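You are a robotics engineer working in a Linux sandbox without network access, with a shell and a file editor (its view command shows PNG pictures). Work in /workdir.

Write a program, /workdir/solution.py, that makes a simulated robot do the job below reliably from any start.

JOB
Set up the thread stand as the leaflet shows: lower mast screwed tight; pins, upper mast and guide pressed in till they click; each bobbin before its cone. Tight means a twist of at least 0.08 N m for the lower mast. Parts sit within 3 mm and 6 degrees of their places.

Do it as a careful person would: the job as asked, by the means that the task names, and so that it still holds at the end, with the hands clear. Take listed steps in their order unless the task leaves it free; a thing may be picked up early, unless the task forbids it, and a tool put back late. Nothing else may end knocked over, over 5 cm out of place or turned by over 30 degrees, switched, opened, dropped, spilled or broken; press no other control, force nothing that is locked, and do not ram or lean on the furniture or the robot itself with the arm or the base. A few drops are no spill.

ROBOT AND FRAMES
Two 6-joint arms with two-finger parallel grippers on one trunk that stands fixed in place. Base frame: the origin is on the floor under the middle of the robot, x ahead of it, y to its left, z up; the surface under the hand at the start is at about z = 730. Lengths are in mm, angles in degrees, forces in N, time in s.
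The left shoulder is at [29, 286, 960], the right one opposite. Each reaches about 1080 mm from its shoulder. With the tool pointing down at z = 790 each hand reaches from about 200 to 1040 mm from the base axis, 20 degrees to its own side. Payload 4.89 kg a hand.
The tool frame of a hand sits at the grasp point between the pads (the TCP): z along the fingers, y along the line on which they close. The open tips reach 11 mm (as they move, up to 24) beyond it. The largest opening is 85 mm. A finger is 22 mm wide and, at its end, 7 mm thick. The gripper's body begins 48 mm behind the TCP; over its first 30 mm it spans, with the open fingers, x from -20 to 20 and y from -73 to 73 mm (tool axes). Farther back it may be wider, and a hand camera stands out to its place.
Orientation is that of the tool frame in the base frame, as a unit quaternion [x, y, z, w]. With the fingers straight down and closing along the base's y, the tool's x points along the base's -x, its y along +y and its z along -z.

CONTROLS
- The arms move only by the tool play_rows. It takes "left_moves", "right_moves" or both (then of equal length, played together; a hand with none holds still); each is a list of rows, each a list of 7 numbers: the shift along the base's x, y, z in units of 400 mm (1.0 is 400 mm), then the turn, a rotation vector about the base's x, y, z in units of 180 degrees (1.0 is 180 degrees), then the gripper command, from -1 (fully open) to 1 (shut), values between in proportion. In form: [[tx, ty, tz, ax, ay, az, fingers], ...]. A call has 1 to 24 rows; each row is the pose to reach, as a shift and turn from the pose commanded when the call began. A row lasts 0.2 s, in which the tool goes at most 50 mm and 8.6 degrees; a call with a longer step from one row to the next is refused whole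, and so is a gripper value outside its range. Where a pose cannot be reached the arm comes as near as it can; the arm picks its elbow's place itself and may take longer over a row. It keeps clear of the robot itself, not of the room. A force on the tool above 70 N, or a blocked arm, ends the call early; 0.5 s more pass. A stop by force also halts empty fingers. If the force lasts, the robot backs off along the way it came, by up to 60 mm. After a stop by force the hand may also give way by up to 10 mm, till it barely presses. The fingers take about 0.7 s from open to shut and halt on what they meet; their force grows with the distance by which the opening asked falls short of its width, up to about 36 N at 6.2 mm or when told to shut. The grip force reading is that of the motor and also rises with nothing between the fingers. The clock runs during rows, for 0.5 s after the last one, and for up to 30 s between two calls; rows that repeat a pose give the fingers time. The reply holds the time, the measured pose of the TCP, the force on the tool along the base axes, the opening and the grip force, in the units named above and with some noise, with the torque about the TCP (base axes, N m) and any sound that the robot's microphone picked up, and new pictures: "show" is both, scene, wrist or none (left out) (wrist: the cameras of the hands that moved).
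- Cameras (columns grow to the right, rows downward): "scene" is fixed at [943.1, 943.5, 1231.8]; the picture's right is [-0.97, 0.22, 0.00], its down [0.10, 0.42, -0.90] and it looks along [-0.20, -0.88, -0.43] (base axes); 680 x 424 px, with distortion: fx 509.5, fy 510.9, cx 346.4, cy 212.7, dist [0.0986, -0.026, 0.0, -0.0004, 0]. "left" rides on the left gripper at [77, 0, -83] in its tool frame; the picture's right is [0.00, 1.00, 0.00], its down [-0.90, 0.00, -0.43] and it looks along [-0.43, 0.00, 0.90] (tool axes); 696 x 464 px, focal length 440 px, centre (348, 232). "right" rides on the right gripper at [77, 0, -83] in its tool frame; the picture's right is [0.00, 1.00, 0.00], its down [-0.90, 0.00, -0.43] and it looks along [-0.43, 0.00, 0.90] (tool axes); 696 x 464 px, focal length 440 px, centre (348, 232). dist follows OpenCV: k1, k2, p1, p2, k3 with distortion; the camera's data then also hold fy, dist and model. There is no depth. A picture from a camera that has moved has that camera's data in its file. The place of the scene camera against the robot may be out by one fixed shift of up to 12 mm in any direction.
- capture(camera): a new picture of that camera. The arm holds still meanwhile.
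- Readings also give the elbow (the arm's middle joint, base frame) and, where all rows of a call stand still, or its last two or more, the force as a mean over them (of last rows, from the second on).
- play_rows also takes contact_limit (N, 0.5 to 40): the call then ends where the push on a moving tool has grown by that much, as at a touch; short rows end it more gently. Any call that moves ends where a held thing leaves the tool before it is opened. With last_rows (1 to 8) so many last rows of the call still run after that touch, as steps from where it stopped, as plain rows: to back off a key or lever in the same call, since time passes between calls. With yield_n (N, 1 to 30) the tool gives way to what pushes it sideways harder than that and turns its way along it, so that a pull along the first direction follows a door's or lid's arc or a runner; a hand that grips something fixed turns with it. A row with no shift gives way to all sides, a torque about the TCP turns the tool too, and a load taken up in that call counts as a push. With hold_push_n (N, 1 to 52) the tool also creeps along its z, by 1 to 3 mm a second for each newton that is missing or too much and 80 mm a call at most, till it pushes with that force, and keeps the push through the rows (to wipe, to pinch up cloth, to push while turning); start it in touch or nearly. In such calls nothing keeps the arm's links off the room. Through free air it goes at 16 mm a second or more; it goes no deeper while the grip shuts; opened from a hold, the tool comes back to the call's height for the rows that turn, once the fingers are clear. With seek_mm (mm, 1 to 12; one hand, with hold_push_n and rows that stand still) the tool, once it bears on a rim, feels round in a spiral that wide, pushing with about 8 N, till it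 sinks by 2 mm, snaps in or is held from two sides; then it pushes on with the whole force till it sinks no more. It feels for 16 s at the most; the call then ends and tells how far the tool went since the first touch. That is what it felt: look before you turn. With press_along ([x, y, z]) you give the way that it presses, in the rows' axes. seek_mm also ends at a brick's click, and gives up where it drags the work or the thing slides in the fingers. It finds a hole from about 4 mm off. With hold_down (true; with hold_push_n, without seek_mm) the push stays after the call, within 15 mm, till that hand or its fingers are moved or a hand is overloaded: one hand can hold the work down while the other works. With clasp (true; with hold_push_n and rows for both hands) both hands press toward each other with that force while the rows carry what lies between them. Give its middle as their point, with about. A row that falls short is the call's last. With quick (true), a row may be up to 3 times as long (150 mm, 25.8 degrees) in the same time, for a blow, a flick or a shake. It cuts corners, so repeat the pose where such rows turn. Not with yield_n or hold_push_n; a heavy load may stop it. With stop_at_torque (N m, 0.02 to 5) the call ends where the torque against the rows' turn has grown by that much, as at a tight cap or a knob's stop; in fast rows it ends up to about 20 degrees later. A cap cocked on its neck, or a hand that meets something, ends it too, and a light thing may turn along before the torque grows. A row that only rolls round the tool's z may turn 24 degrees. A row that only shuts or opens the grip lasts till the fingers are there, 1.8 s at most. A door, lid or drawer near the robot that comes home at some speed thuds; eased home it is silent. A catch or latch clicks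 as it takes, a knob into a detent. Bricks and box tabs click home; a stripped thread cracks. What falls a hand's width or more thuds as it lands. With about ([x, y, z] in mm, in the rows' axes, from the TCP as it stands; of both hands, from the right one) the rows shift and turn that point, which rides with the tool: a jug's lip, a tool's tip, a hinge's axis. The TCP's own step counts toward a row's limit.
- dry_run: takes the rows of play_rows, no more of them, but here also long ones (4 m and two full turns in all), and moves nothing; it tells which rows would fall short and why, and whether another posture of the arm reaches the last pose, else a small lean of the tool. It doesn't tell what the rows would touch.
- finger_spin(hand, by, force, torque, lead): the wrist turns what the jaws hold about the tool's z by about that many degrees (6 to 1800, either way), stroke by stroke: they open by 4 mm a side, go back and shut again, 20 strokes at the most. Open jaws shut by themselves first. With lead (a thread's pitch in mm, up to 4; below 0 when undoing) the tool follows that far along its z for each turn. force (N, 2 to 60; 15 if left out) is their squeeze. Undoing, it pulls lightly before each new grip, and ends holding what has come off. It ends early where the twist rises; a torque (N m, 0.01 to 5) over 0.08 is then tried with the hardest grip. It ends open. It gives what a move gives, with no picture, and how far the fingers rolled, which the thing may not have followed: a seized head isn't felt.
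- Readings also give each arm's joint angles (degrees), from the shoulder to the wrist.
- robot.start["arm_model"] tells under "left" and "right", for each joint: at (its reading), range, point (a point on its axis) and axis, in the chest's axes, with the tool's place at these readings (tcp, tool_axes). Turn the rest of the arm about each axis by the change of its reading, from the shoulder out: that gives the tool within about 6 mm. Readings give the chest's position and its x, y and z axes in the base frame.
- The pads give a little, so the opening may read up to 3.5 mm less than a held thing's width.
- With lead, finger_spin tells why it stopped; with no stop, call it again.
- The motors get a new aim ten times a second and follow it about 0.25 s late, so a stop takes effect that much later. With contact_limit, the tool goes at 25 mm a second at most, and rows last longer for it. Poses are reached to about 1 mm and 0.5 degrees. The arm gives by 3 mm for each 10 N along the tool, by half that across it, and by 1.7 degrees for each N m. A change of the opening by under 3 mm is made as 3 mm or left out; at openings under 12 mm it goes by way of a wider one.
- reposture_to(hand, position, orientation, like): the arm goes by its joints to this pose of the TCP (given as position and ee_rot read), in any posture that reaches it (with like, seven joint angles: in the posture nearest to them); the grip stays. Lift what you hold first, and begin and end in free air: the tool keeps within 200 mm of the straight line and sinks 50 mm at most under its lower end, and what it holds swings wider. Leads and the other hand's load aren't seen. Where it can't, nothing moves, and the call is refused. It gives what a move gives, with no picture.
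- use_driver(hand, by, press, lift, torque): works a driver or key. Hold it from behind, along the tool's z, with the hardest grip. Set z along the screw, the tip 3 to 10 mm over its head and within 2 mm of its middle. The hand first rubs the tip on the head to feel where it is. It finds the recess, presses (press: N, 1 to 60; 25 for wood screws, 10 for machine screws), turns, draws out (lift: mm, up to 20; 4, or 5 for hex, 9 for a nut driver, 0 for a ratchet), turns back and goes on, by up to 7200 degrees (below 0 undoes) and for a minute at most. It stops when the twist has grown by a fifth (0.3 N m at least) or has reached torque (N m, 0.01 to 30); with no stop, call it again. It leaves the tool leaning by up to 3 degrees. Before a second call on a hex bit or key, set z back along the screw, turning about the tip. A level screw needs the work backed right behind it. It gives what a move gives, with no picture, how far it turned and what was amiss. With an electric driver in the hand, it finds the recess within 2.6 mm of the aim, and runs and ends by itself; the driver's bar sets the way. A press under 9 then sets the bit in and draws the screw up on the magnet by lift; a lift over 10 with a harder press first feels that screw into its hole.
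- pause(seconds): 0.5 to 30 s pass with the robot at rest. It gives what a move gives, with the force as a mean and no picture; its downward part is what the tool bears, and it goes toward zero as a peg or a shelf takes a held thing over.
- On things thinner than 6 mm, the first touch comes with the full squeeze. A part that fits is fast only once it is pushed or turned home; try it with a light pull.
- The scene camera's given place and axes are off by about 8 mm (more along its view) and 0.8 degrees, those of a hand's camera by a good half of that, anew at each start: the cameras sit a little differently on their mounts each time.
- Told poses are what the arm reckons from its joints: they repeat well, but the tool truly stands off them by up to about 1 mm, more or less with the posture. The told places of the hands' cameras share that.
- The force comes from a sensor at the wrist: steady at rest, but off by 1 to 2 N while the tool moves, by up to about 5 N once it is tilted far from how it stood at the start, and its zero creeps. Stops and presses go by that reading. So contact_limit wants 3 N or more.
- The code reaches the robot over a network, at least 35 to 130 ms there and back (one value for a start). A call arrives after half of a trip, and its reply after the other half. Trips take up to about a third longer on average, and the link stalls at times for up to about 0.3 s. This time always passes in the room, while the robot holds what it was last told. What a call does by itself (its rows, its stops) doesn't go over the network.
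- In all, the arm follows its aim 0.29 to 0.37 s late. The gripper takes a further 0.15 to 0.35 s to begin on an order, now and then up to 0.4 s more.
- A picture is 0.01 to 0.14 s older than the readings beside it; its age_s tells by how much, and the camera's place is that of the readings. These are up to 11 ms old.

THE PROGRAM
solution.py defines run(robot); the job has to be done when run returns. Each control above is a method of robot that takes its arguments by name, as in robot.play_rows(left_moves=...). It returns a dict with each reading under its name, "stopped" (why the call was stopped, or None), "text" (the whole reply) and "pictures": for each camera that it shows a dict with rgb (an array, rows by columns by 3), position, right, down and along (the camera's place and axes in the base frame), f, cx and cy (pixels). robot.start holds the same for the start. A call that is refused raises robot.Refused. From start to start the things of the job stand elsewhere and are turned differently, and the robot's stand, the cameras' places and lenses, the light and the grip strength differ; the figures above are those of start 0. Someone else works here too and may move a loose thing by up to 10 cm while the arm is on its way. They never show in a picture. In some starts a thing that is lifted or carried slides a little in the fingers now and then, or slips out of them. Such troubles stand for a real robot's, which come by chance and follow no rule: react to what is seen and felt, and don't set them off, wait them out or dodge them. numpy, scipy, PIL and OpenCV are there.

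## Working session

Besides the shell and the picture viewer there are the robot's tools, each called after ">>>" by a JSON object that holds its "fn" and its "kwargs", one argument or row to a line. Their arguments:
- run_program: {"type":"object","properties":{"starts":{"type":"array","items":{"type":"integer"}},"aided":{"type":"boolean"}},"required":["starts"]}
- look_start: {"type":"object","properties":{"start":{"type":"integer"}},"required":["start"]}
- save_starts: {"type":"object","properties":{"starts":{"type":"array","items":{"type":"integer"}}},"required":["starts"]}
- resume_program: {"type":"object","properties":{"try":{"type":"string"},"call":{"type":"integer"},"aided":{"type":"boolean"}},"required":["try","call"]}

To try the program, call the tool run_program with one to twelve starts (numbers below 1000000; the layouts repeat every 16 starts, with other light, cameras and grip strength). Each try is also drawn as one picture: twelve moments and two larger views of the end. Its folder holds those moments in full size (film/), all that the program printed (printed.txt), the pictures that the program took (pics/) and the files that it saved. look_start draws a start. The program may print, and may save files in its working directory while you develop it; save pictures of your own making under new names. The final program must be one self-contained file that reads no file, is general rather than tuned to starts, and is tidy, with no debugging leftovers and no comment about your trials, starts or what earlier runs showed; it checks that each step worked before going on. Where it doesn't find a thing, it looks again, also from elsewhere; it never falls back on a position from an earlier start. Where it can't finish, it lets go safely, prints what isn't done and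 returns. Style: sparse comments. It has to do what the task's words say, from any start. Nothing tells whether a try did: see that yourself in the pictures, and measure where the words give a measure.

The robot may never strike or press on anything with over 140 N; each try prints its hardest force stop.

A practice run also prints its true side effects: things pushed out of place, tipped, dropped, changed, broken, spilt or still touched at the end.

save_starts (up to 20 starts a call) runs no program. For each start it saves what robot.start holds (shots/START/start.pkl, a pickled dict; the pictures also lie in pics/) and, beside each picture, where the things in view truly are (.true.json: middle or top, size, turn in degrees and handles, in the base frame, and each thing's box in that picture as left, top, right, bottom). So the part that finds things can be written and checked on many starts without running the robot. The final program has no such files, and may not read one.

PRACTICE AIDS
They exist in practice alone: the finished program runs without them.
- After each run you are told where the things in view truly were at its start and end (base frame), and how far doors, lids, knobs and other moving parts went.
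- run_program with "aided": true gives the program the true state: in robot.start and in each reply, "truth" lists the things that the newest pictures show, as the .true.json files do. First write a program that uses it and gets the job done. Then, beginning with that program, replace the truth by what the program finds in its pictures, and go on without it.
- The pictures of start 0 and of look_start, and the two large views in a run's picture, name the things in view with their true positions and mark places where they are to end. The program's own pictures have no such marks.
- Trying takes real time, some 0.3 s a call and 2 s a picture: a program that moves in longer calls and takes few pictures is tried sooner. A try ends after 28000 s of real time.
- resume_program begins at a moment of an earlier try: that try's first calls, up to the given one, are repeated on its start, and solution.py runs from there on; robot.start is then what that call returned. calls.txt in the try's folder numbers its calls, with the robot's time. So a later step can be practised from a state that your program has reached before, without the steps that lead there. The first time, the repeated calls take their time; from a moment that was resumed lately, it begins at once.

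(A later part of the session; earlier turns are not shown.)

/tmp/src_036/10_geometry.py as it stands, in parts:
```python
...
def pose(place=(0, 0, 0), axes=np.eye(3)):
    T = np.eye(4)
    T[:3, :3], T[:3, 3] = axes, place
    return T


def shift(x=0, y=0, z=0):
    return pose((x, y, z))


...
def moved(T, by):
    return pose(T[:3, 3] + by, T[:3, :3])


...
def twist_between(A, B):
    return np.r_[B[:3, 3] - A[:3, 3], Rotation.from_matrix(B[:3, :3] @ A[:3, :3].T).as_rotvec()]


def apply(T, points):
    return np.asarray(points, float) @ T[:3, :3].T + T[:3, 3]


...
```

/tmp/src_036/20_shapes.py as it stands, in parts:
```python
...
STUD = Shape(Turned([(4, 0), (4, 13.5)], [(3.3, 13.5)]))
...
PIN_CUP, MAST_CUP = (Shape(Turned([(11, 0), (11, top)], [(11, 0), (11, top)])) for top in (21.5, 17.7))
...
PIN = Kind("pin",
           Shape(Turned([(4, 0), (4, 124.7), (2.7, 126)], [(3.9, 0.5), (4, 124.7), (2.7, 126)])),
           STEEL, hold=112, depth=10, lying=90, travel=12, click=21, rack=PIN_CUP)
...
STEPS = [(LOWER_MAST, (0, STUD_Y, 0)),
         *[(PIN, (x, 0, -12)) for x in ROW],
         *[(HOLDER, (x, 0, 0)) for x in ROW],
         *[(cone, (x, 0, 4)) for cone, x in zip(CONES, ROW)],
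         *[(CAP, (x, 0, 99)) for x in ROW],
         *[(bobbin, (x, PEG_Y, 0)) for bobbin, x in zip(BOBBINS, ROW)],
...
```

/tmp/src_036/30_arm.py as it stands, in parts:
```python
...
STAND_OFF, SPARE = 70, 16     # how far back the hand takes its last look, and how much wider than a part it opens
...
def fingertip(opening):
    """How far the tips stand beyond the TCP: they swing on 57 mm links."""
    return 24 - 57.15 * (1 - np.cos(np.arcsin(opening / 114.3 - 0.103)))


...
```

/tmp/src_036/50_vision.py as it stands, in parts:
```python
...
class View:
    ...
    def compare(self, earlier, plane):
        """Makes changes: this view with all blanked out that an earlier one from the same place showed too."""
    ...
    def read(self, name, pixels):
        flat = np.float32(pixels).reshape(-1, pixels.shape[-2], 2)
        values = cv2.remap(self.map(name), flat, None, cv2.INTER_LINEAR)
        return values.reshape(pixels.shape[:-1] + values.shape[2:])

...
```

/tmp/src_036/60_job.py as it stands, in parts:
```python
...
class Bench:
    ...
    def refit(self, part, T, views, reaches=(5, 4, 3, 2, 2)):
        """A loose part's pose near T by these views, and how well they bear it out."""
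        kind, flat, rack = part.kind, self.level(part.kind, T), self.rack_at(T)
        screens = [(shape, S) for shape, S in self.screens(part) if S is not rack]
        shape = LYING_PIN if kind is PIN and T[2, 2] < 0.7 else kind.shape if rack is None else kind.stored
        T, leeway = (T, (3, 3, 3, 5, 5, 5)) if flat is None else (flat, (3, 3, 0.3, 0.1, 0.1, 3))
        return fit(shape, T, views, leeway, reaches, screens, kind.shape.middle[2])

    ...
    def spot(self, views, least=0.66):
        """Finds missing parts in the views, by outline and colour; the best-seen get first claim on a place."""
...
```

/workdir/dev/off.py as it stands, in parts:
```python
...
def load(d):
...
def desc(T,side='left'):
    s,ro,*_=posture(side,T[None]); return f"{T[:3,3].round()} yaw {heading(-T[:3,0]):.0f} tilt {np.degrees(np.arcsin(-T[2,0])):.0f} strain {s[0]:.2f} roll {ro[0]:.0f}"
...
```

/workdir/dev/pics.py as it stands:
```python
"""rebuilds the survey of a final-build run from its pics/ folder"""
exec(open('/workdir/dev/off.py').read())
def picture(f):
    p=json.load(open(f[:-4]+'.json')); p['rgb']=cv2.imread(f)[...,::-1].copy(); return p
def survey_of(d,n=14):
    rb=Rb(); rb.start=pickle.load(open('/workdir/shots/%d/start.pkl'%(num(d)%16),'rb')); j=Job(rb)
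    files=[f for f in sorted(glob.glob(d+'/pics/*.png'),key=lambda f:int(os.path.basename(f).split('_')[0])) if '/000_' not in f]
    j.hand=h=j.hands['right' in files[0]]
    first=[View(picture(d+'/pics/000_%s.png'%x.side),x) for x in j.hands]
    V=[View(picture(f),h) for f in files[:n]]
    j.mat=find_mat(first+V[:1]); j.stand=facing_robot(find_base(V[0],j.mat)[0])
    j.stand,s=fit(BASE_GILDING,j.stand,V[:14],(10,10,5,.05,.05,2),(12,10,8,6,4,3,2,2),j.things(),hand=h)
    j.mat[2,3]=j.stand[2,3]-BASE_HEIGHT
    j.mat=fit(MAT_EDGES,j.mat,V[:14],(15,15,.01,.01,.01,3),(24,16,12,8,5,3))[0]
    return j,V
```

```bash
cd /workdir && cat src/20_shapes.py
```

```text
# ---------------------------------------------------------------- the parts

class Turned:
    """A body of revolution. profile: (radius, height) from foot to top; rims: the circles that show as edges."""

    def __init__(self, profile, rims=(), place=np.eye(4)):
        self.radii, self.heights = np.array(profile, float).T
        self.rims, self.place, self.back = rims, place, inv(place)
        self.walls = [(a, b) for a, b in zip(profile, profile[1:]) if b[1] > a[1]]
        self.levels = np.concatenate([np.linspace(a[1] + 0.3, b[1] - 0.3, 4) for a, b in self.walls])

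    def hides(self, points, eye):
        """Tries each line of sight at some levels and where it passes nearest to the axis."""
        points = apply(self.back, points)
        ray = apply(self.back, eye) - points + 1e-6
        nearest = -np.sum((points * ray)[:, :2], 1) / np.sum(ray[:, :2] ** 2, 1)
        f = np.clip(np.c_[nearest, (self.levels - points[:, 2:]) / ray[:, 2:]], 0, 1)
        x, y, z = points.T[..., None] + f * ray.T[..., None]
        inside = np.hypot(x, y) < np.interp(z, self.heights, self.radii, 0, 0) - 0.3
        return np.any(inside & (f * norm(ray, axis=1)[:, None] > 0.8), 1)

    def outline(self, eye):
        """Points on the rims and flanks as seen from eye, and the edges' directions there."""
        eye = apply(inv(self.place), eye)
        near = unit(eye * [1, 1, 0] + 1e-6 * X)
        across = np.cross(Z, near)
        points, ways = [np.zeros((0, 3))], [np.zeros((0, 3))]
        for r, z in self.rims:
            t = np.linspace(0, 2 * np.pi, int(np.clip(3 * r, 16, 40)), endpoint=False)[:, None]
            points.append(z * Z + r * (np.cos(t) * near + np.sin(t) * across))
            ways.append(np.cos(t) * across - np.sin(t) * near)
        for (r0, z0), (r1, z1) in self.walls:
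            cos = (r0 + (r1 - r0) * (eye[2] - z0) / (z1 - z0)) / max(eye @ near, 1e-3)
            count = int(min((z1 - z0) * unit(eye - z0 * Z) @ near / 2, 5 * r0, 20))
            for side in (-1, 1) if count > 1 and abs(cos) < 0.9 else ():
                out = cos * near + side * np.sqrt(1 - cos ** 2) * across
                way = (z1 - z0) * Z + (r1 - r0) * out
                points.append(z0 * Z + r0 * out + np.linspace(0, 1, count + 2)[1:-1, None] * way)
                ways.append(np.tile(unit(way), (count, 1)))
        return apply(self.place, np.vstack(points)), np.vstack(ways) @ self.place[:3, :3].T

    def solids(self):
        for (r0, z0), (r1, z1) in self.walls:
            cuts = np.linspace(0, 1, 1 + max(1, int(np.ceil(abs(r1 - r0) / 2.5))))
            for f0, f1 in zip(cuts, cuts[1:]):
                r = max(r0 + f0 * (r1 - r0), r0 + f1 * (r1 - r0))
                yield self.place @ shift(z=z0 + (f0 + f1) / 2 * (z1 - z0)), (r, 0, (f1 - f0) * (z1 - z0) / 2)


class Lines:
    """Flat rectangles (left, right, front, back) and circles (x, y, radius) in the plane z = 0."""

    def __init__(self, rectangles=(), circles=(), spacing=6):
        points, ways = [], []
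        for x0, x1, y0, y1 in rectangles:
            for way, line in ((X, grid(np.arange(x0 + 12, x1 - 11, spacing), [y0, y1], [0])),
                              (Y, grid([x0, x1], np.arange(y0 + 12, y1 - 11, spacing), [0]))):
                points.append(line)
                ways.append(np.tile(way, (len(line), 1)))
        t = np.linspace(0, 2 * np.pi, 20, endpoint=False)[:, None]
        for x, y, r in circles:
            points.append([x, y, 0] + r * (np.cos(t) * X + np.sin(t) * Y))
            ways.append(np.cos(t) * Y - np.sin(t) * X)
        self.points, self.ways = np.vstack(points), np.vstack(ways)

    def outline(self, eye):
        return self.points, self.ways


class Shape:
    def __init__(self, *pieces):
        self.pieces = pieces
        self.solids = [solid for piece in pieces for solid in piece.solids()]
        balls = []
        for place, (r, _, half) in self.solids:
            ring = [(0, 0)] if r < 8 else [(r - 3) * turn(Z, a)[:2, 0] for a in range(0, 360, 45)]
            for z in np.linspace(-half, half, 2 + int(half / 5)) * max(0, 1 - 3 / half):
                balls += [[*apply(place, [x, y, z]), min(r, 3)] for x, y in ring]
        self.balls = np.array(balls)
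        self.middle = self.balls[:, :3].mean(0)
        self.size = norm(self.balls[:, :3] - self.middle, axis=1).max() + 3
        self.top = pieces[0].heights[-1]

    def balls_at(self, T):
        return np.c_[apply(T, self.balls[:, :3]), self.balls[:, 3]]

    def outline(self, eye):
        points, ways = map(np.vstack, zip(*(piece.outline(eye) for piece in self.pieces)))
        shown = ~np.any([piece.hides(points, eye) for piece in self.pieces], 0)
        return points[shown], ways[shown]


class Band:
    """A polished rod on its side. Its flanks mirror the mat, so it shows as a light band along its axis, and by its ends."""

    def __init__(self, radius, length):
        self.radius = radius
        self.points = np.vstack([grid([0], [0], np.arange(5, length - 4, 4)), grid([0] * 3, [0], [0.3, length - 0.3])])
        self.inner = (self.points[:, 2:] > 1) & (self.points[:, 2:] < length - 1)

    def outline(self, eye):
        return self.points, np.where(self.inner, Z, unit(np.cross(Z, eye)))


class Sheet:
    """A thin upright or leaning sheet, from its foot's middle along y, as something that only hides."""

    def __init__(self, half_width, length):
        self.half = np.array([half_width, length / 2])
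        self.pieces, self.middle, self.size = [self], length / 2 * Y, norm(self.half)

    def hides(self, points, eye):
        crossing = points + (eye - points) * (points[:, 2:] / (points[:, 2:] - eye[2] + 1e-9))
        return (points[:, 2] * eye[2] < 0) & np.all(abs(crossing - self.middle)[:, :2] < self.half, 1)


def in_sight(points, eye, things):
    """Which of the points none of the things (shape, pose) hides."""
    shown, rays = np.ones(len(points), bool), unit(points - eye)
    for shape, T in things:
        if len(points) and norm(np.cross(rays, apply(T, shape.middle) - eye), axis=1).min() < shape.size:
            back = inv(T)
            for piece in shape.pieces:
                shown &= ~piece.hides(apply(back, points), apply(back, eye))
    return shown


def solids_of(things):
    return [(T @ place, half) for shape, T in things for place, half in shape.solids]


def box(x0, x1, y0, y1, z0, z1, frame=np.eye(4)):
    """A solid is a pose and half sizes; a half size of zero in y makes it a cylinder."""
    return frame @ shift((x0 + x1) / 2, (y0 + y1) / 2, (z0 + z1) / 2), ((x1 - x0) / 2, (y1 - y0) / 2, (z1 - z0) / 2)


ROW, STUD_Y, PEG_Y = (-80, 0, 80), 54, -52
BASE_HEIGHT, MAT_HEIGHT, TABLE_Z = 16, 8.5, 730
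BASE_GILDING = Lines([(-117.5, 117.5, -67.5, 67.5)], [(x, 0, 8.25) for x in ROW])
MAT_EDGES = Lines([(-422, 422, -157, 157)], spacing=12)
STUD = Shape(Turned([(4, 0), (4, 13.5)], [(3.3, 13.5)]))
PEG = Shape(Turned([(2.7, 0), (2.7, 15)], [(2.3, 15)]))
PIN_CUP, MAST_CUP = (Shape(Turned([(11, 0), (11, top)], [(11, 0), (11, top)])) for top in (21.5, 17.7))
LEAFLET, LEAFLET_PLACE = Sheet(213, 302), shift(0, 171, -8) @ turn(X, 60)
THREADS = {"red": (-0.55, 0.9, -0.18), "cream": (0.45, 0.16, -0.25), "teal": (0.1, -0.43, -0.15)}
WHITE, BLACK = (0.5, 0.12, -0.15), (-0.75, 0.18, -0.15)
STEEL, CHROME, BRASSY = (0, 0.15, -0.12), (0.3, 0.12, -0.12), (0, 0.17, -0.3)


@dataclass(eq=False)
class Kind:
    name: str
    shape: Shape
    colour: tuple       # log green, log red/green and log blue/green, less those of the mat
    hold: float         # the height on its axis at which it is gripped
    depth: float        # how far the fingertips go beyond that
    lying: float        # its tilt when it lies on its side
    travel: float       # how far it slides from first touch to its seat
    click: float = 0    # the push that snaps it in, if it snaps
    rack: Shape = None  # what it is stored in or on
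    thread: float = 0   # how much of the travel is made by screwing
    brim: float = 0     # the height of a flange or arm that the closing fingertips must pass above

    def __post_init__(self):
        self.stored = Shape(*self.shape.pieces, *self.rack.pieces) if self.rack else self.shape

    @property
    def width(self):
        body = self.shape.pieces[0]
        return 2 * np.interp(self.hold - self.depth, body.heights, body.radii)


@dataclass(eq=False)
class Part:
    kind: Kind
    pose: np.ndarray = None     # None while it is held or missing
    seated: bool = False

    def is_at(self, place):
        """Is it at place, or short of it only by what a push or screwing will make up?"""
        off = apply(self.pose, self.kind.shape.middle) - apply(place, self.kind.shape.middle)
        return norm(off[:2]) < 2.5 and abs(off[2]) < (9 if self.kind.click or self.kind.thread else 3)


@dataclass
class Load:
    part: Part
    inside: np.ndarray          # the part's pose in the tool frame
    width: float

    @property
    def hold(self):
        """The height on the part's axis that is nearest to the pads."""
        return apply(inv(self.inside), 14 * Z)[2]

    def balls(self):
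        return self.part.kind.shape.balls_at(self.inside)


CONE = Shape(Turned([(23, 0), (27.1, 10), (18.5, 86), (17.1, 87.9), (8.6, 88.7), (8.6, 95)],
                    [(27.1, 10), (17.1, 87.9), (8.6, 95), (5.7, 95)]))
BOBBIN = Shape(Turned([(9.75, 0), (9.75, 11.2)], [(9.75, 1), (9.75, 10.9), (4, 10.9)]))
LYING_PIN = Band(4, 126)

LOWER_MAST = Kind("lower mast",
                  Shape(Turned([(12.7, 0), (12.7, 16), (7, 16), (7, 100)],
                               [(12.7, 0), (12.7, 16), (7, 16), (7, 100), (4.3, 100)])),
                  BRASSY, hold=82, depth=12, lying=93.5, travel=13.5, rack=STUD, thread=4)
PIN = Kind("pin",
           Shape(Turned([(4, 0), (4, 124.7), (2.7, 126)], [(3.9, 0.5), (4, 124.7), (2.7, 126)])),
           STEEL, hold=112, depth=10, lying=90, travel=12, click=21, rack=PIN_CUP)
HOLDER = Kind("cone holder",
              Shape(Turned([(24.2, 0), (24.2, 3), (15, 3), (11.5, 39.7)], [(24.2, 0), (24.2, 3), (4.1, 39.7)])),
              WHITE, hold=30, depth=8, lying=109, travel=114)
CONES = [Kind(f"{name} cone", CONE, colour, hold=70, depth=12, lying=97, travel=110) for name, colour in THREADS.items()]
CAP = Kind("cap",
           Shape(Turned([(13.9, 0), (13.9, 2.3), (8.4, 2.3), (8.4, 18.7), (4, 21)], [(13.9, 0), (13.9, 2.3), (8.4, 18.7)])),
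           BLACK, hold=15, depth=9, lying=109, travel=15, brim=2.3)
BOBBINS = [Kind(f"{name} bobbin", BOBBIN, colour, hold=6, depth=3.5, lying=90, travel=15) for name, colour in THREADS.items()]
UPPER_MAST = Kind("upper mast",
                  Shape(Turned([(3.9, 0), (3.9, 20), (6.9, 20), (6.9, 32), (5, 32), (5, 104), (3.4, 104), (3.4, 115), (2.3, 116)],
                               [(3.9, 1), (6.9, 20), (6.9, 32), (5, 32), (5, 104), (3.4, 115), (2.3, 116)])),
                  STEEL, hold=90, depth=10, lying=91.4, travel=19, click=24, rack=MAST_CUP)
GUIDE = Kind("guide",
             Shape(Turned([(8, 0), (8, 16), (4, 18)], [(8, 16)]),
                   Turned([(1.9, 8), (1.9, 45)], place=shift(z=2) @ turn(X, 90)),
                   *[Turned([(1.9, 9), (1.9, 71)], place=shift(0, -54, 2) @ turn(Y, a)) for a in (90, -90)],
                   *[Turned([(8.6, 0), (8.6, 3.7)], [(8.6, 3.7), (4.2, 3.7)], shift(x, -54)) for x in ROW]),
             CHROME, hold=11.5, depth=6, lying=165, travel=12, click=30, brim=3.5)

# The leaflet's steps: what goes where in the stand's frame.
STEPS = [(LOWER_MAST, (0, STUD_Y, 0)),
         *[(PIN, (x, 0, -12)) for x in ROW],
         *[(HOLDER, (x, 0, 0)) for x in ROW],
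         *[(cone, (x, 0, 4)) for cone, x in zip(CONES, ROW)],
         *[(CAP, (x, 0, 99)) for x in ROW],
         *[(bobbin, (x, PEG_Y, 0)) for bobbin, x in zip(BOBBINS, ROW)],
         (UPPER_MAST, (0, STUD_Y, 81)),
         (GUIDE, (0, STUD_Y, 185))]
```

```bash
cd /workdir && sed -n 78,140p runs/037_start214/calls.txt | cut -c1-260
```

```text
78 249.2 s capture
79 251.0 s play_rows
80 252.3 s play_rows
81 255.2 s play_rows
82 255.2 s capture
83 259.1 s play_rows
84 259.2 s capture
85 264.6 s play_rows
86 264.7 s capture
87 267.0 s play_rows
88 267.1 s capture
89 269.2 s play_rows
90 269.2 s capture
91 283.1 s play_rows
92 284.8 s play_rows
93 284.8 s capture
94 288.4 s play_rows
95 288.4 s capture
96 290.8 s play_rows
97 290.8 s capture
98 293.6 s play_rows
99 293.6 s capture
100 296.4 s play_rows
101 296.4 s capture
102 298.9 s play_rows
103 299.0 s capture
104 301.5 s play_rows
105 301.6 s capture
106 304.5 s play_rows
107 304.6 s capture
108 307.3 s play_rows
109 307.4 s capture
110 312.9 s play_rows
111 314.4 s play_rows
112 314.5 s capture
113 317.8 s play_rows
114 317.9 s capture
115 322.8 s play_rows
116 322.9 s capture
117 325.4 s play_rows
118 325.5 s capture
119 328.4 s play_rows
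120 328.5 s capture
121 352.9 s play_rows
122 353.8 s play_rows
123 353.8 s capture
124 355.0 s play_rows
125 358.4 s play_rows
126 360.9 s play_rows
127 362.8 s play_rows
128 365.0 s play_rows
129 365.1 s capture
130 366.4 s play_rows
131 367.7 s play_rows
132 369.0 s play_rows
133 370.3 s play_rows
134 371.5 s play_rows
135 372.9 s play_rows
136 374.1 s play_rows
137 376.0 s play_rows
138 377.9 s play_rows
139 379.8 s play_rows
```

```bash
cd /workdir && cat dev/mont.py; python3 - <<'EOF'
import cv2,numpy as np
fs=['098','102','105','142','144','148','154']
ims=[cv2.imread(f'/workdir/runs/037_start214/pics/{f}_left.png') for f in ['098','102','105','107','148','154']]
cv2.imwrite('/workdir/pics/m214.png',np.vstack([np.hstack(ims[i:i+2]) for i in range(0,6,2)]))
EOF
```

```text
import sys,cv2,numpy as np
def mont(out,files,cols=2,scale=1.0):
    ims=[cv2.imread(f) if isinstance(f,str) else f for f in files]
    ims=[cv2.resize(i,None,fx=scale,fy=scale,interpolation=cv2.INTER_CUBIC if scale>1 else cv2.INTER_AREA) for i in ims]
    h=max(i.shape[0] for i in ims); w=max(i.shape[1] for i in ims)
    rows=(len(ims)+cols-1)//cols
    M=np.zeros((rows*h,cols*w,3),np.uint8)
    for k,i in enumerate(ims): M[k//cols*h:k//cols*h+i.shape[0],k%cols*w:k%cols*w+i.shape[1]]=i
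    cv2.imwrite(out,M)
if __name__=='__main__':
    mont(sys.argv[1],sys.argv[4:],int(sys.argv[2]),float(sys.argv[3]))
```

View /workdir/pics/m214.png

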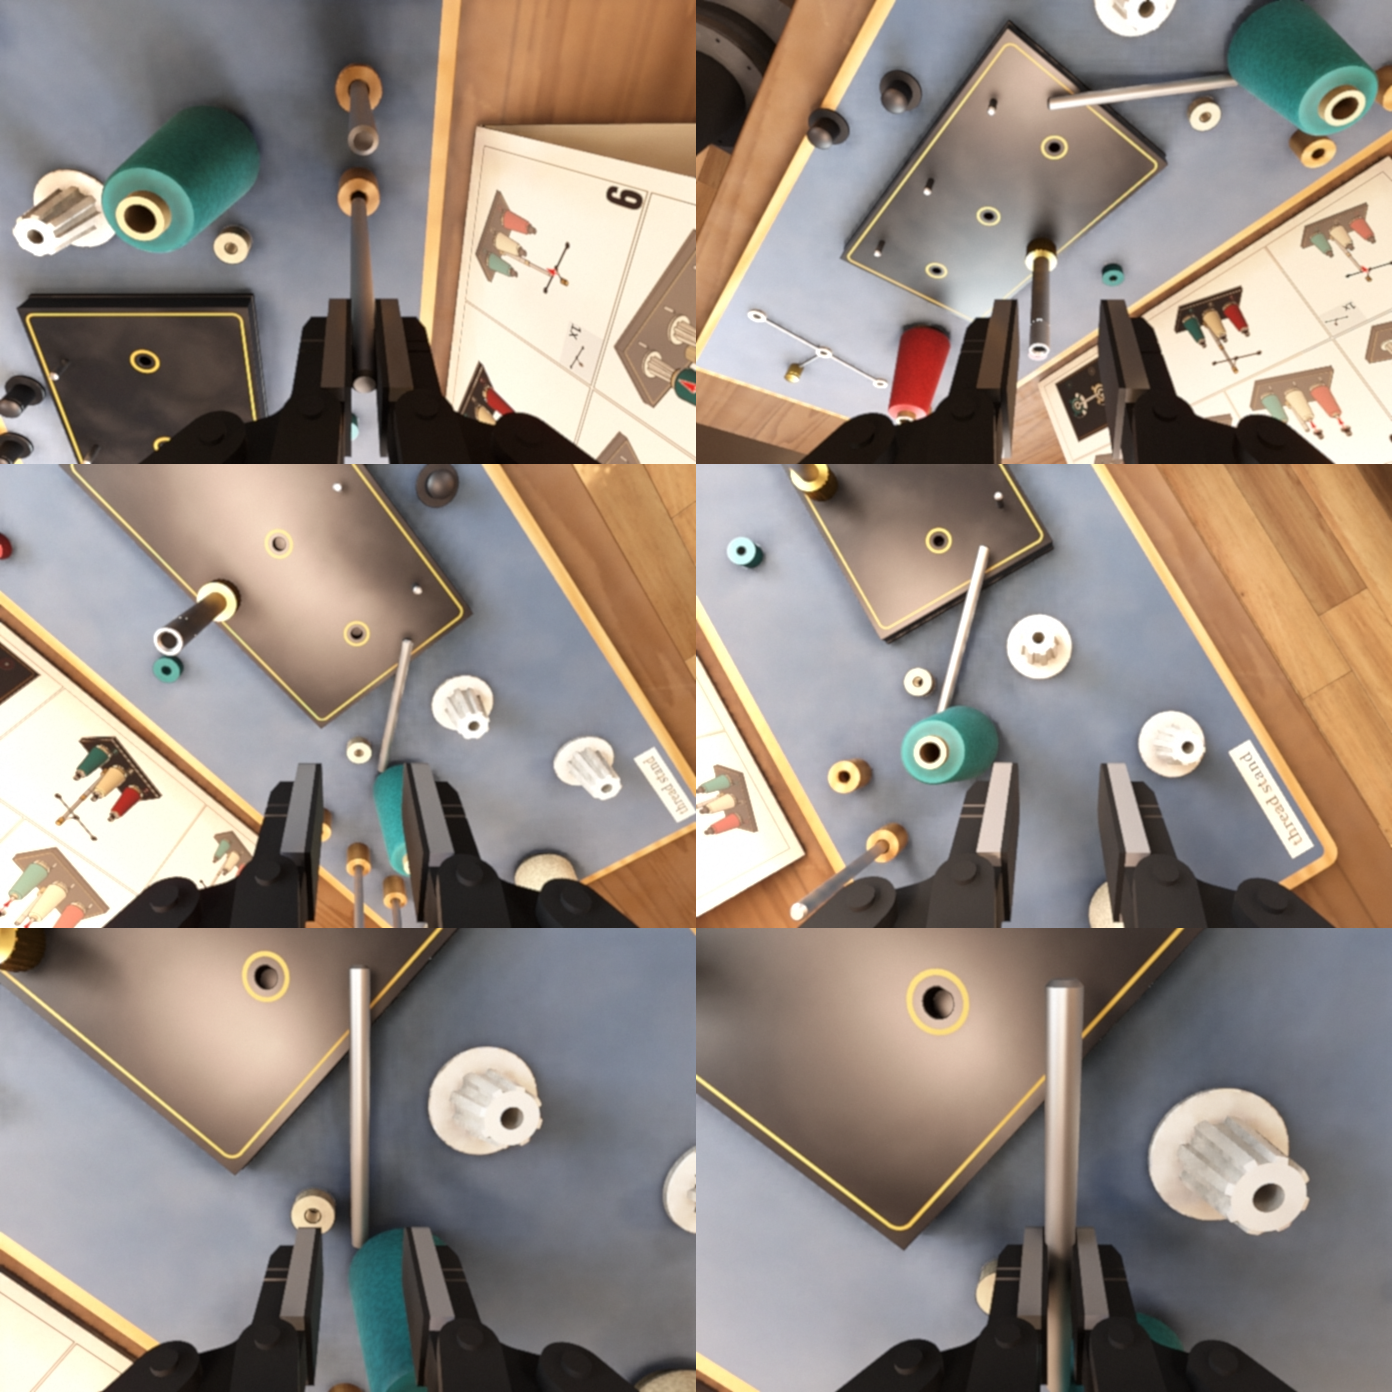

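```bash
cd /workdir && cat > /tmp/r214.py <<'EOF'
exec(open('/workdir/dev/pics.py').read())
d='/workdir/runs/037_start214'
j,V=survey_of(d)
j.first_views=V; j.hand.calibrated=True
j.hand.reply={'time_s':100}
j.spot(V)
h=j.hand
j.parts[0].pose=j.stand@shift(*STEPS[0][1]); j.parts[0].seated=True
pin=min([p for p in j.parts if p.kind is PIN],key=lambda p:p.pose[1,3]); pin.pose=None
W=[View(picture(d+'/pics/%s_left.png'%n),h) for n in '102 105 107 109 111 115 117 119 121 123 126 128 130 132 135 138 140 142 144'.split()]
for w in W[3:]:
    f=min(V,key=lambda v:norm(twist_between(v.tool,w.tool)*np.repeat([1,200],3))); w.compare(f,j.mat)
j.spot(W,0.66)
print('pin',pin.pose[:3,3],pin.pose[:3,2],apply(pin.pose,63*Z))
a,b=[View(picture(d+'/pics/%s_left.png'%n),h) for n in ('148','154')]
T,s=j.refit(pin,pin.pose,[a],(10,8,6,4,3,2)); print('close',s,T[:3,3],T[:3,2])
planned=a.tool@shift(z=STAND_OFF); real=moved(b.tool,-30*Z)
for n,G in (('planned',planned),('real',real)):
    g=inv(T)@G; print(n,desc(G),'tip in part',(g@[0,0,fingertip(8),1])[:3],'z in part',g[:3,2])
pickle.dump((j.mat,j.stand,[(p.pose,p.seated) for p in j.parts],[([STUD,PIN_CUP,MAST_CUP].index(s),R) for s,R in j.racks],T,planned,real,b.tool,j.parts.index(pin)),open('/tmp/s214.pkl','wb'))
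EOF
OMP_NUM_THREADS=1 python3 /tmp/r214.py
```

```text
  spot cone holder 0.83 [-395.  117.   16.] 0
  spot cap 0.82 [  19. -156.   11.] 0
  spot cap 0.81 [ -38. -129.   11.] 0
  spot cone holder 0.81 [-292. -100.   17.] 0
  spot cone holder 0.79 [-180.  -52.   17.] 0
  spot cap 0.78 [303. 153.  11.] 0
  spot teal cone 0.77 [-213.   33.   60.] 0
  spot guide 0.77 [312. -56.   5.] 0
  spot cream bobbin 0.76 [-159.   38.    5.] 0
  spot teal bobbin 0.76 [ -8. 103.   6.] 0
  spot red bobbin 0.74 [129. 126.   6.] 0
  spot pin 0.74 [-303.  113.   70.] 0
  spot pin 0.73 [-248.  113.   70.] 0
  spot lower mast 0.72 [277. 108.  23.] 0
  spot pin 0.71 [-193.  113.   70.] 0
  spot red cone 0.71 [192.  23.  59.] 0
  spot cream cone 0.67 [-378.   -9.   59.] 0
  spot upper mast 0.78 [331.  98.  61.] 0
  spot pin 0.84 [-151.   -2.   12.] 99
pin [398.17 654.97 760.95] [ 0.73  0.67 -0.15] [443.89 697.3  751.59]
close 0.8859433107140171 [397.7  654.14 760.04] [ 0.73  0.68 -0.13]
planned [456. 709. 773.] yaw 43 tilt -9 strain 0.00 roll -8 tip in part [ 0.74 -0.96 77.25] z in part [ 0.   -1.   -0.02]
real [455. 707. 766.] yaw 43 tilt -7 strain 0.00 roll -8 tip in part [-1.02 -8.35 76.51] z in part [-0.01 -1.   -0.  ]
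```

```bash
cd /workdir && ls runs/037_start222/pics | grep png | tr '\n' ' '; echo; cat runs/037_start222/printed.txt; python3 - <<'EOF'
import json,glob,os,numpy as np
for f in sorted(glob.glob('/workdir/runs/037_start222/pics/*.json'))[3:]:
    p=json.load(open(f)); n=int(os.path.basename(f)[:3])
    if 200<n<400: print(n,np.round(p['position']),np.round(p['along'],2))
EOF
```

```text
000_left.png 000_right.png 000_scene.png 004_left.png 006_left.png 009_left.png 011_left.png 014_left.png 016_left.png 019_left.png 021_left.png 024_left.png 028_left.png 031_left.png 033_left.png 036_left.png 038_left.png 041_left.png 047_left.png 050_left.png 059_left.png 071_left.png 073_left.png 079_left.png 081_left.png 089_left.png 091_left.png 097_left.png 099_left.png 107_left.png 109_left.png 115_left.png 117_left.png 124_left.png 127_left.png 133_left.png 135_left.png 144_left.png 146_left.png 152_left.png 154_left.png 162_left.png 165_left.png 171_left.png 174_left.png 183_left.png 186_left.png 192_left.png 194_left.png 202_left.png 206_left.png 211_left.png 213_left.png 222_left.png 224_left.png 230_left.png 232_left.png 247_left.png 255_left.png 264_left.png 271_left.png 273_left.png 275_left.png 277_left.png 280_left.png 286_left.png 288_left.png 296_left.png 298_left.png 304_left.png 306_left.png 312_left.png 314_left.png 319_left.png 322_left.png 328_left.png 331_left.png 336_left.png 338_left.png 346_left.png 349_left.png 356_left.png 358_left.png 360_left.png 363_left.png 368_left.png 370_left.png 376_left.png 379_left.png 385_left.png 388_left.png 394_left.png 396_left.png 401_left.png 405_left.png 411_left.png 414_left.png 419_left.png 421_left.png 428_left.png 431_left.png 436_left.png 438_left.png 441_left.png 445_left.png 
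teal cone: it sticks 44 mm above its seat
teal cone: it sticks 43 mm above its seat
teal cone: it sticks 22 mm above its seat
teal cone: it is not where it was
red bobbin: the fingers didn't close on it
202 [527. 656. 975.] [-0.56 -0.14 -0.81]
206 [650. 895. 963.] [ 0.   -0.43 -0.91]
211 [650. 896. 923.] [-0.   -0.43 -0.9 ]
213 [ 392.  584. 1066.] [ 0.3  -0.31 -0.9 ]
222 [373. 603. 992.] [ 0.3  -0.3  -0.91]
224 [484. 843. 972.] [ 0.   -0.43 -0.9 ]
230 [484. 843. 931.] [ 0.   -0.43 -0.9 ]
232 [ 444.  517. 1041.] [-0.22 -0.37 -0.9 ]
247 [ 446.  517. 1041.] [-0.22 -0.37 -0.9 ]
255 [ 447.  517. 1041.] [-0.22 -0.37 -0.9 ]
264 [468. 388. 912.] [-0.3 -0.3 -0.9]
271 [430. 427. 971.] [ 0.   -0.43 -0.9 ]
273 [ 394.  394. 1065.] [-0.01  0.04 -1.  ]
275 [ 368.  214. 1065.] [ 0.01  0.04 -1.  ]
277 [ 520.  303. 1065.] [-0.    0.04 -1.  ]
280 [526. 445. 921.] [-0.33 -0.32 -0.89]
286 [490. 410. 905.] [-0.36 -0.36 -0.86]
288 [465. 351. 970.] [-0.    0.91 -0.41]
296 [424. 307. 904.] [ 0.    0.91 -0.41]
298 [516. 336. 921.] [ 0.43  0.   -0.9 ]
304 [516. 335. 881.] [ 0.43  0.   -0.9 ]
306 [392. 596. 992.] [ 0.3  0.3 -0.9]
312 [ 372.  576. 1037.] [ 0.3  0.3 -0.9]
314 [474. 234. 921.] [ 0.01 -0.43 -0.9 ]
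319 [475. 236. 881.] [-0.   -0.43 -0.9 ]
322 [380. 589. 992.] [ 0.37 -0.21 -0.9 ]
328 [ 358.  591. 1036.] [ 0.38 -0.22 -0.9 ]
331 [438. 354. 906.] [-0.56  0.15 -0.82]
336 [428. 357. 867.] [-0.56  0.15 -0.82]
338 [ 516.  445. 1001.] [-0.56  0.15 -0.81]
346 [ 527.  442. 1020.] [-0.56  0.15 -0.81]
349 [555. 727. 904.] [ 0.   -0.58 -0.82]
356 [ 504.  680. 1065.] [-0.    0.04 -1.  ]
358 [ 493.  502. 1065.] [ 0.01  0.04 -1.  ]
360 [ 632.  592. 1065.] [ 0.01  0.05 -1.  ]
363 [485. 701. 905.] [ 0.56 -0.15 -0.82]
368 [496. 698. 865.] [ 0.56 -0.15 -0.82]
370 [279. 629. 901.] [ 0.58  0.01 -0.81]
376 [270. 630. 920.] [ 0.57  0.   -0.82]
379 [629. 403. 904.] [-0.51  0.29 -0.81]
385 [619. 410. 864.] [-0.5   0.29 -0.81]
388 [293. 596. 902.] [ 0.5  -0.28 -0.82]
394 [282. 603. 920.] [ 0.5  -0.28 -0.82]
396 [500. 616. 918.] [ 0.3 -0.3 -0.9]
```

View /workdir/runs/037_start222/film.png

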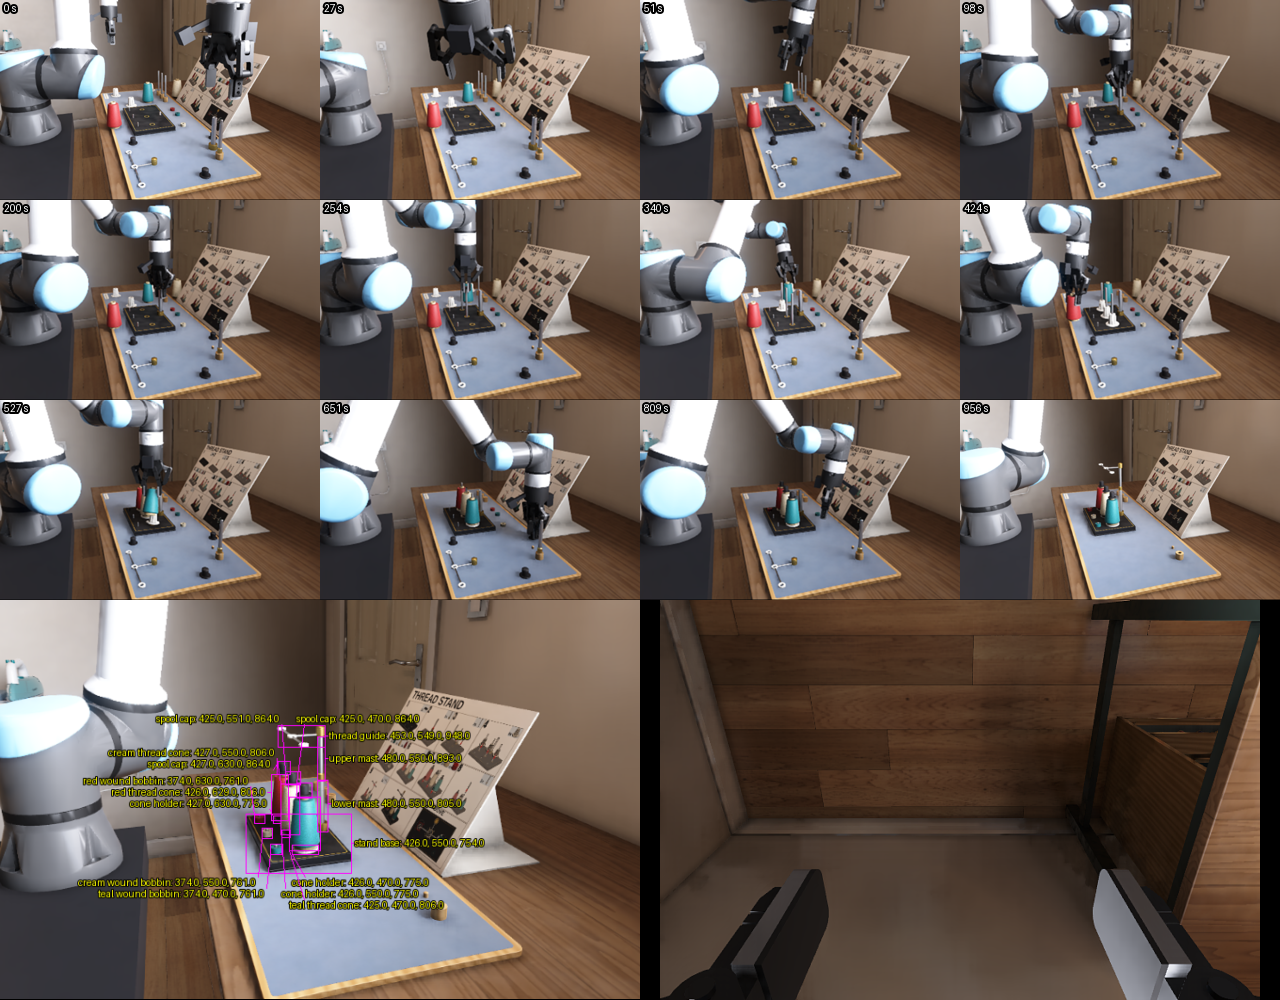

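```bash
cd /workdir && python3 dev/mont.py pics/m222.png 3 0.7 $(for n in 224 230 232 247 255 264 271 280 286; do echo runs/037_start222/pics/${n}_left.png; done); awk '{print}' runs/037_start222/calls.txt | sed -n 205,250p | tr '\n' ';'
```

```text
205 515.5 s play_rows;206 517.5 s play_rows;207 518.7 s play_rows;208 521.3 s play_rows;209 522.4 s play_rows;210 526.0 s play_rows;211 527.1 s play_rows;212 531.5 s play_rows;213 532.9 s play_rows;214 533.0 s capture;215 537.2 s play_rows;216 539.8 s play_rows;217 541.8 s play_rows;218 545.2 s play_rows;219 546.4 s play_rows;220 550.8 s play_rows;221 552.2 s play_rows;222 552.3 s capture;223 554.9 s play_rows;224 557.5 s play_rows;225 559.5 s play_rows;226 563.8 s play_rows;227 564.9 s play_rows;228 570.1 s play_rows;229 574.7 s play_rows;230 574.8 s capture;231 577.3 s play_rows;232 578.5 s play_rows;233 579.9 s play_rows;234 582.2 s play_rows;235 584.9 s play_rows;236 585.0 s capture;237 587.8 s play_rows;238 587.8 s capture;239 590.2 s play_rows;240 590.3 s capture;241 592.7 s play_rows;242 592.8 s capture;243 606.9 s play_rows;244 608.0 s play_rows;245 608.1 s capture;246 609.5 s play_rows;247 613.1 s play_rows;248 615.3 s play_rows;249 617.7 s play_rows;250 617.8 s capture;
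```

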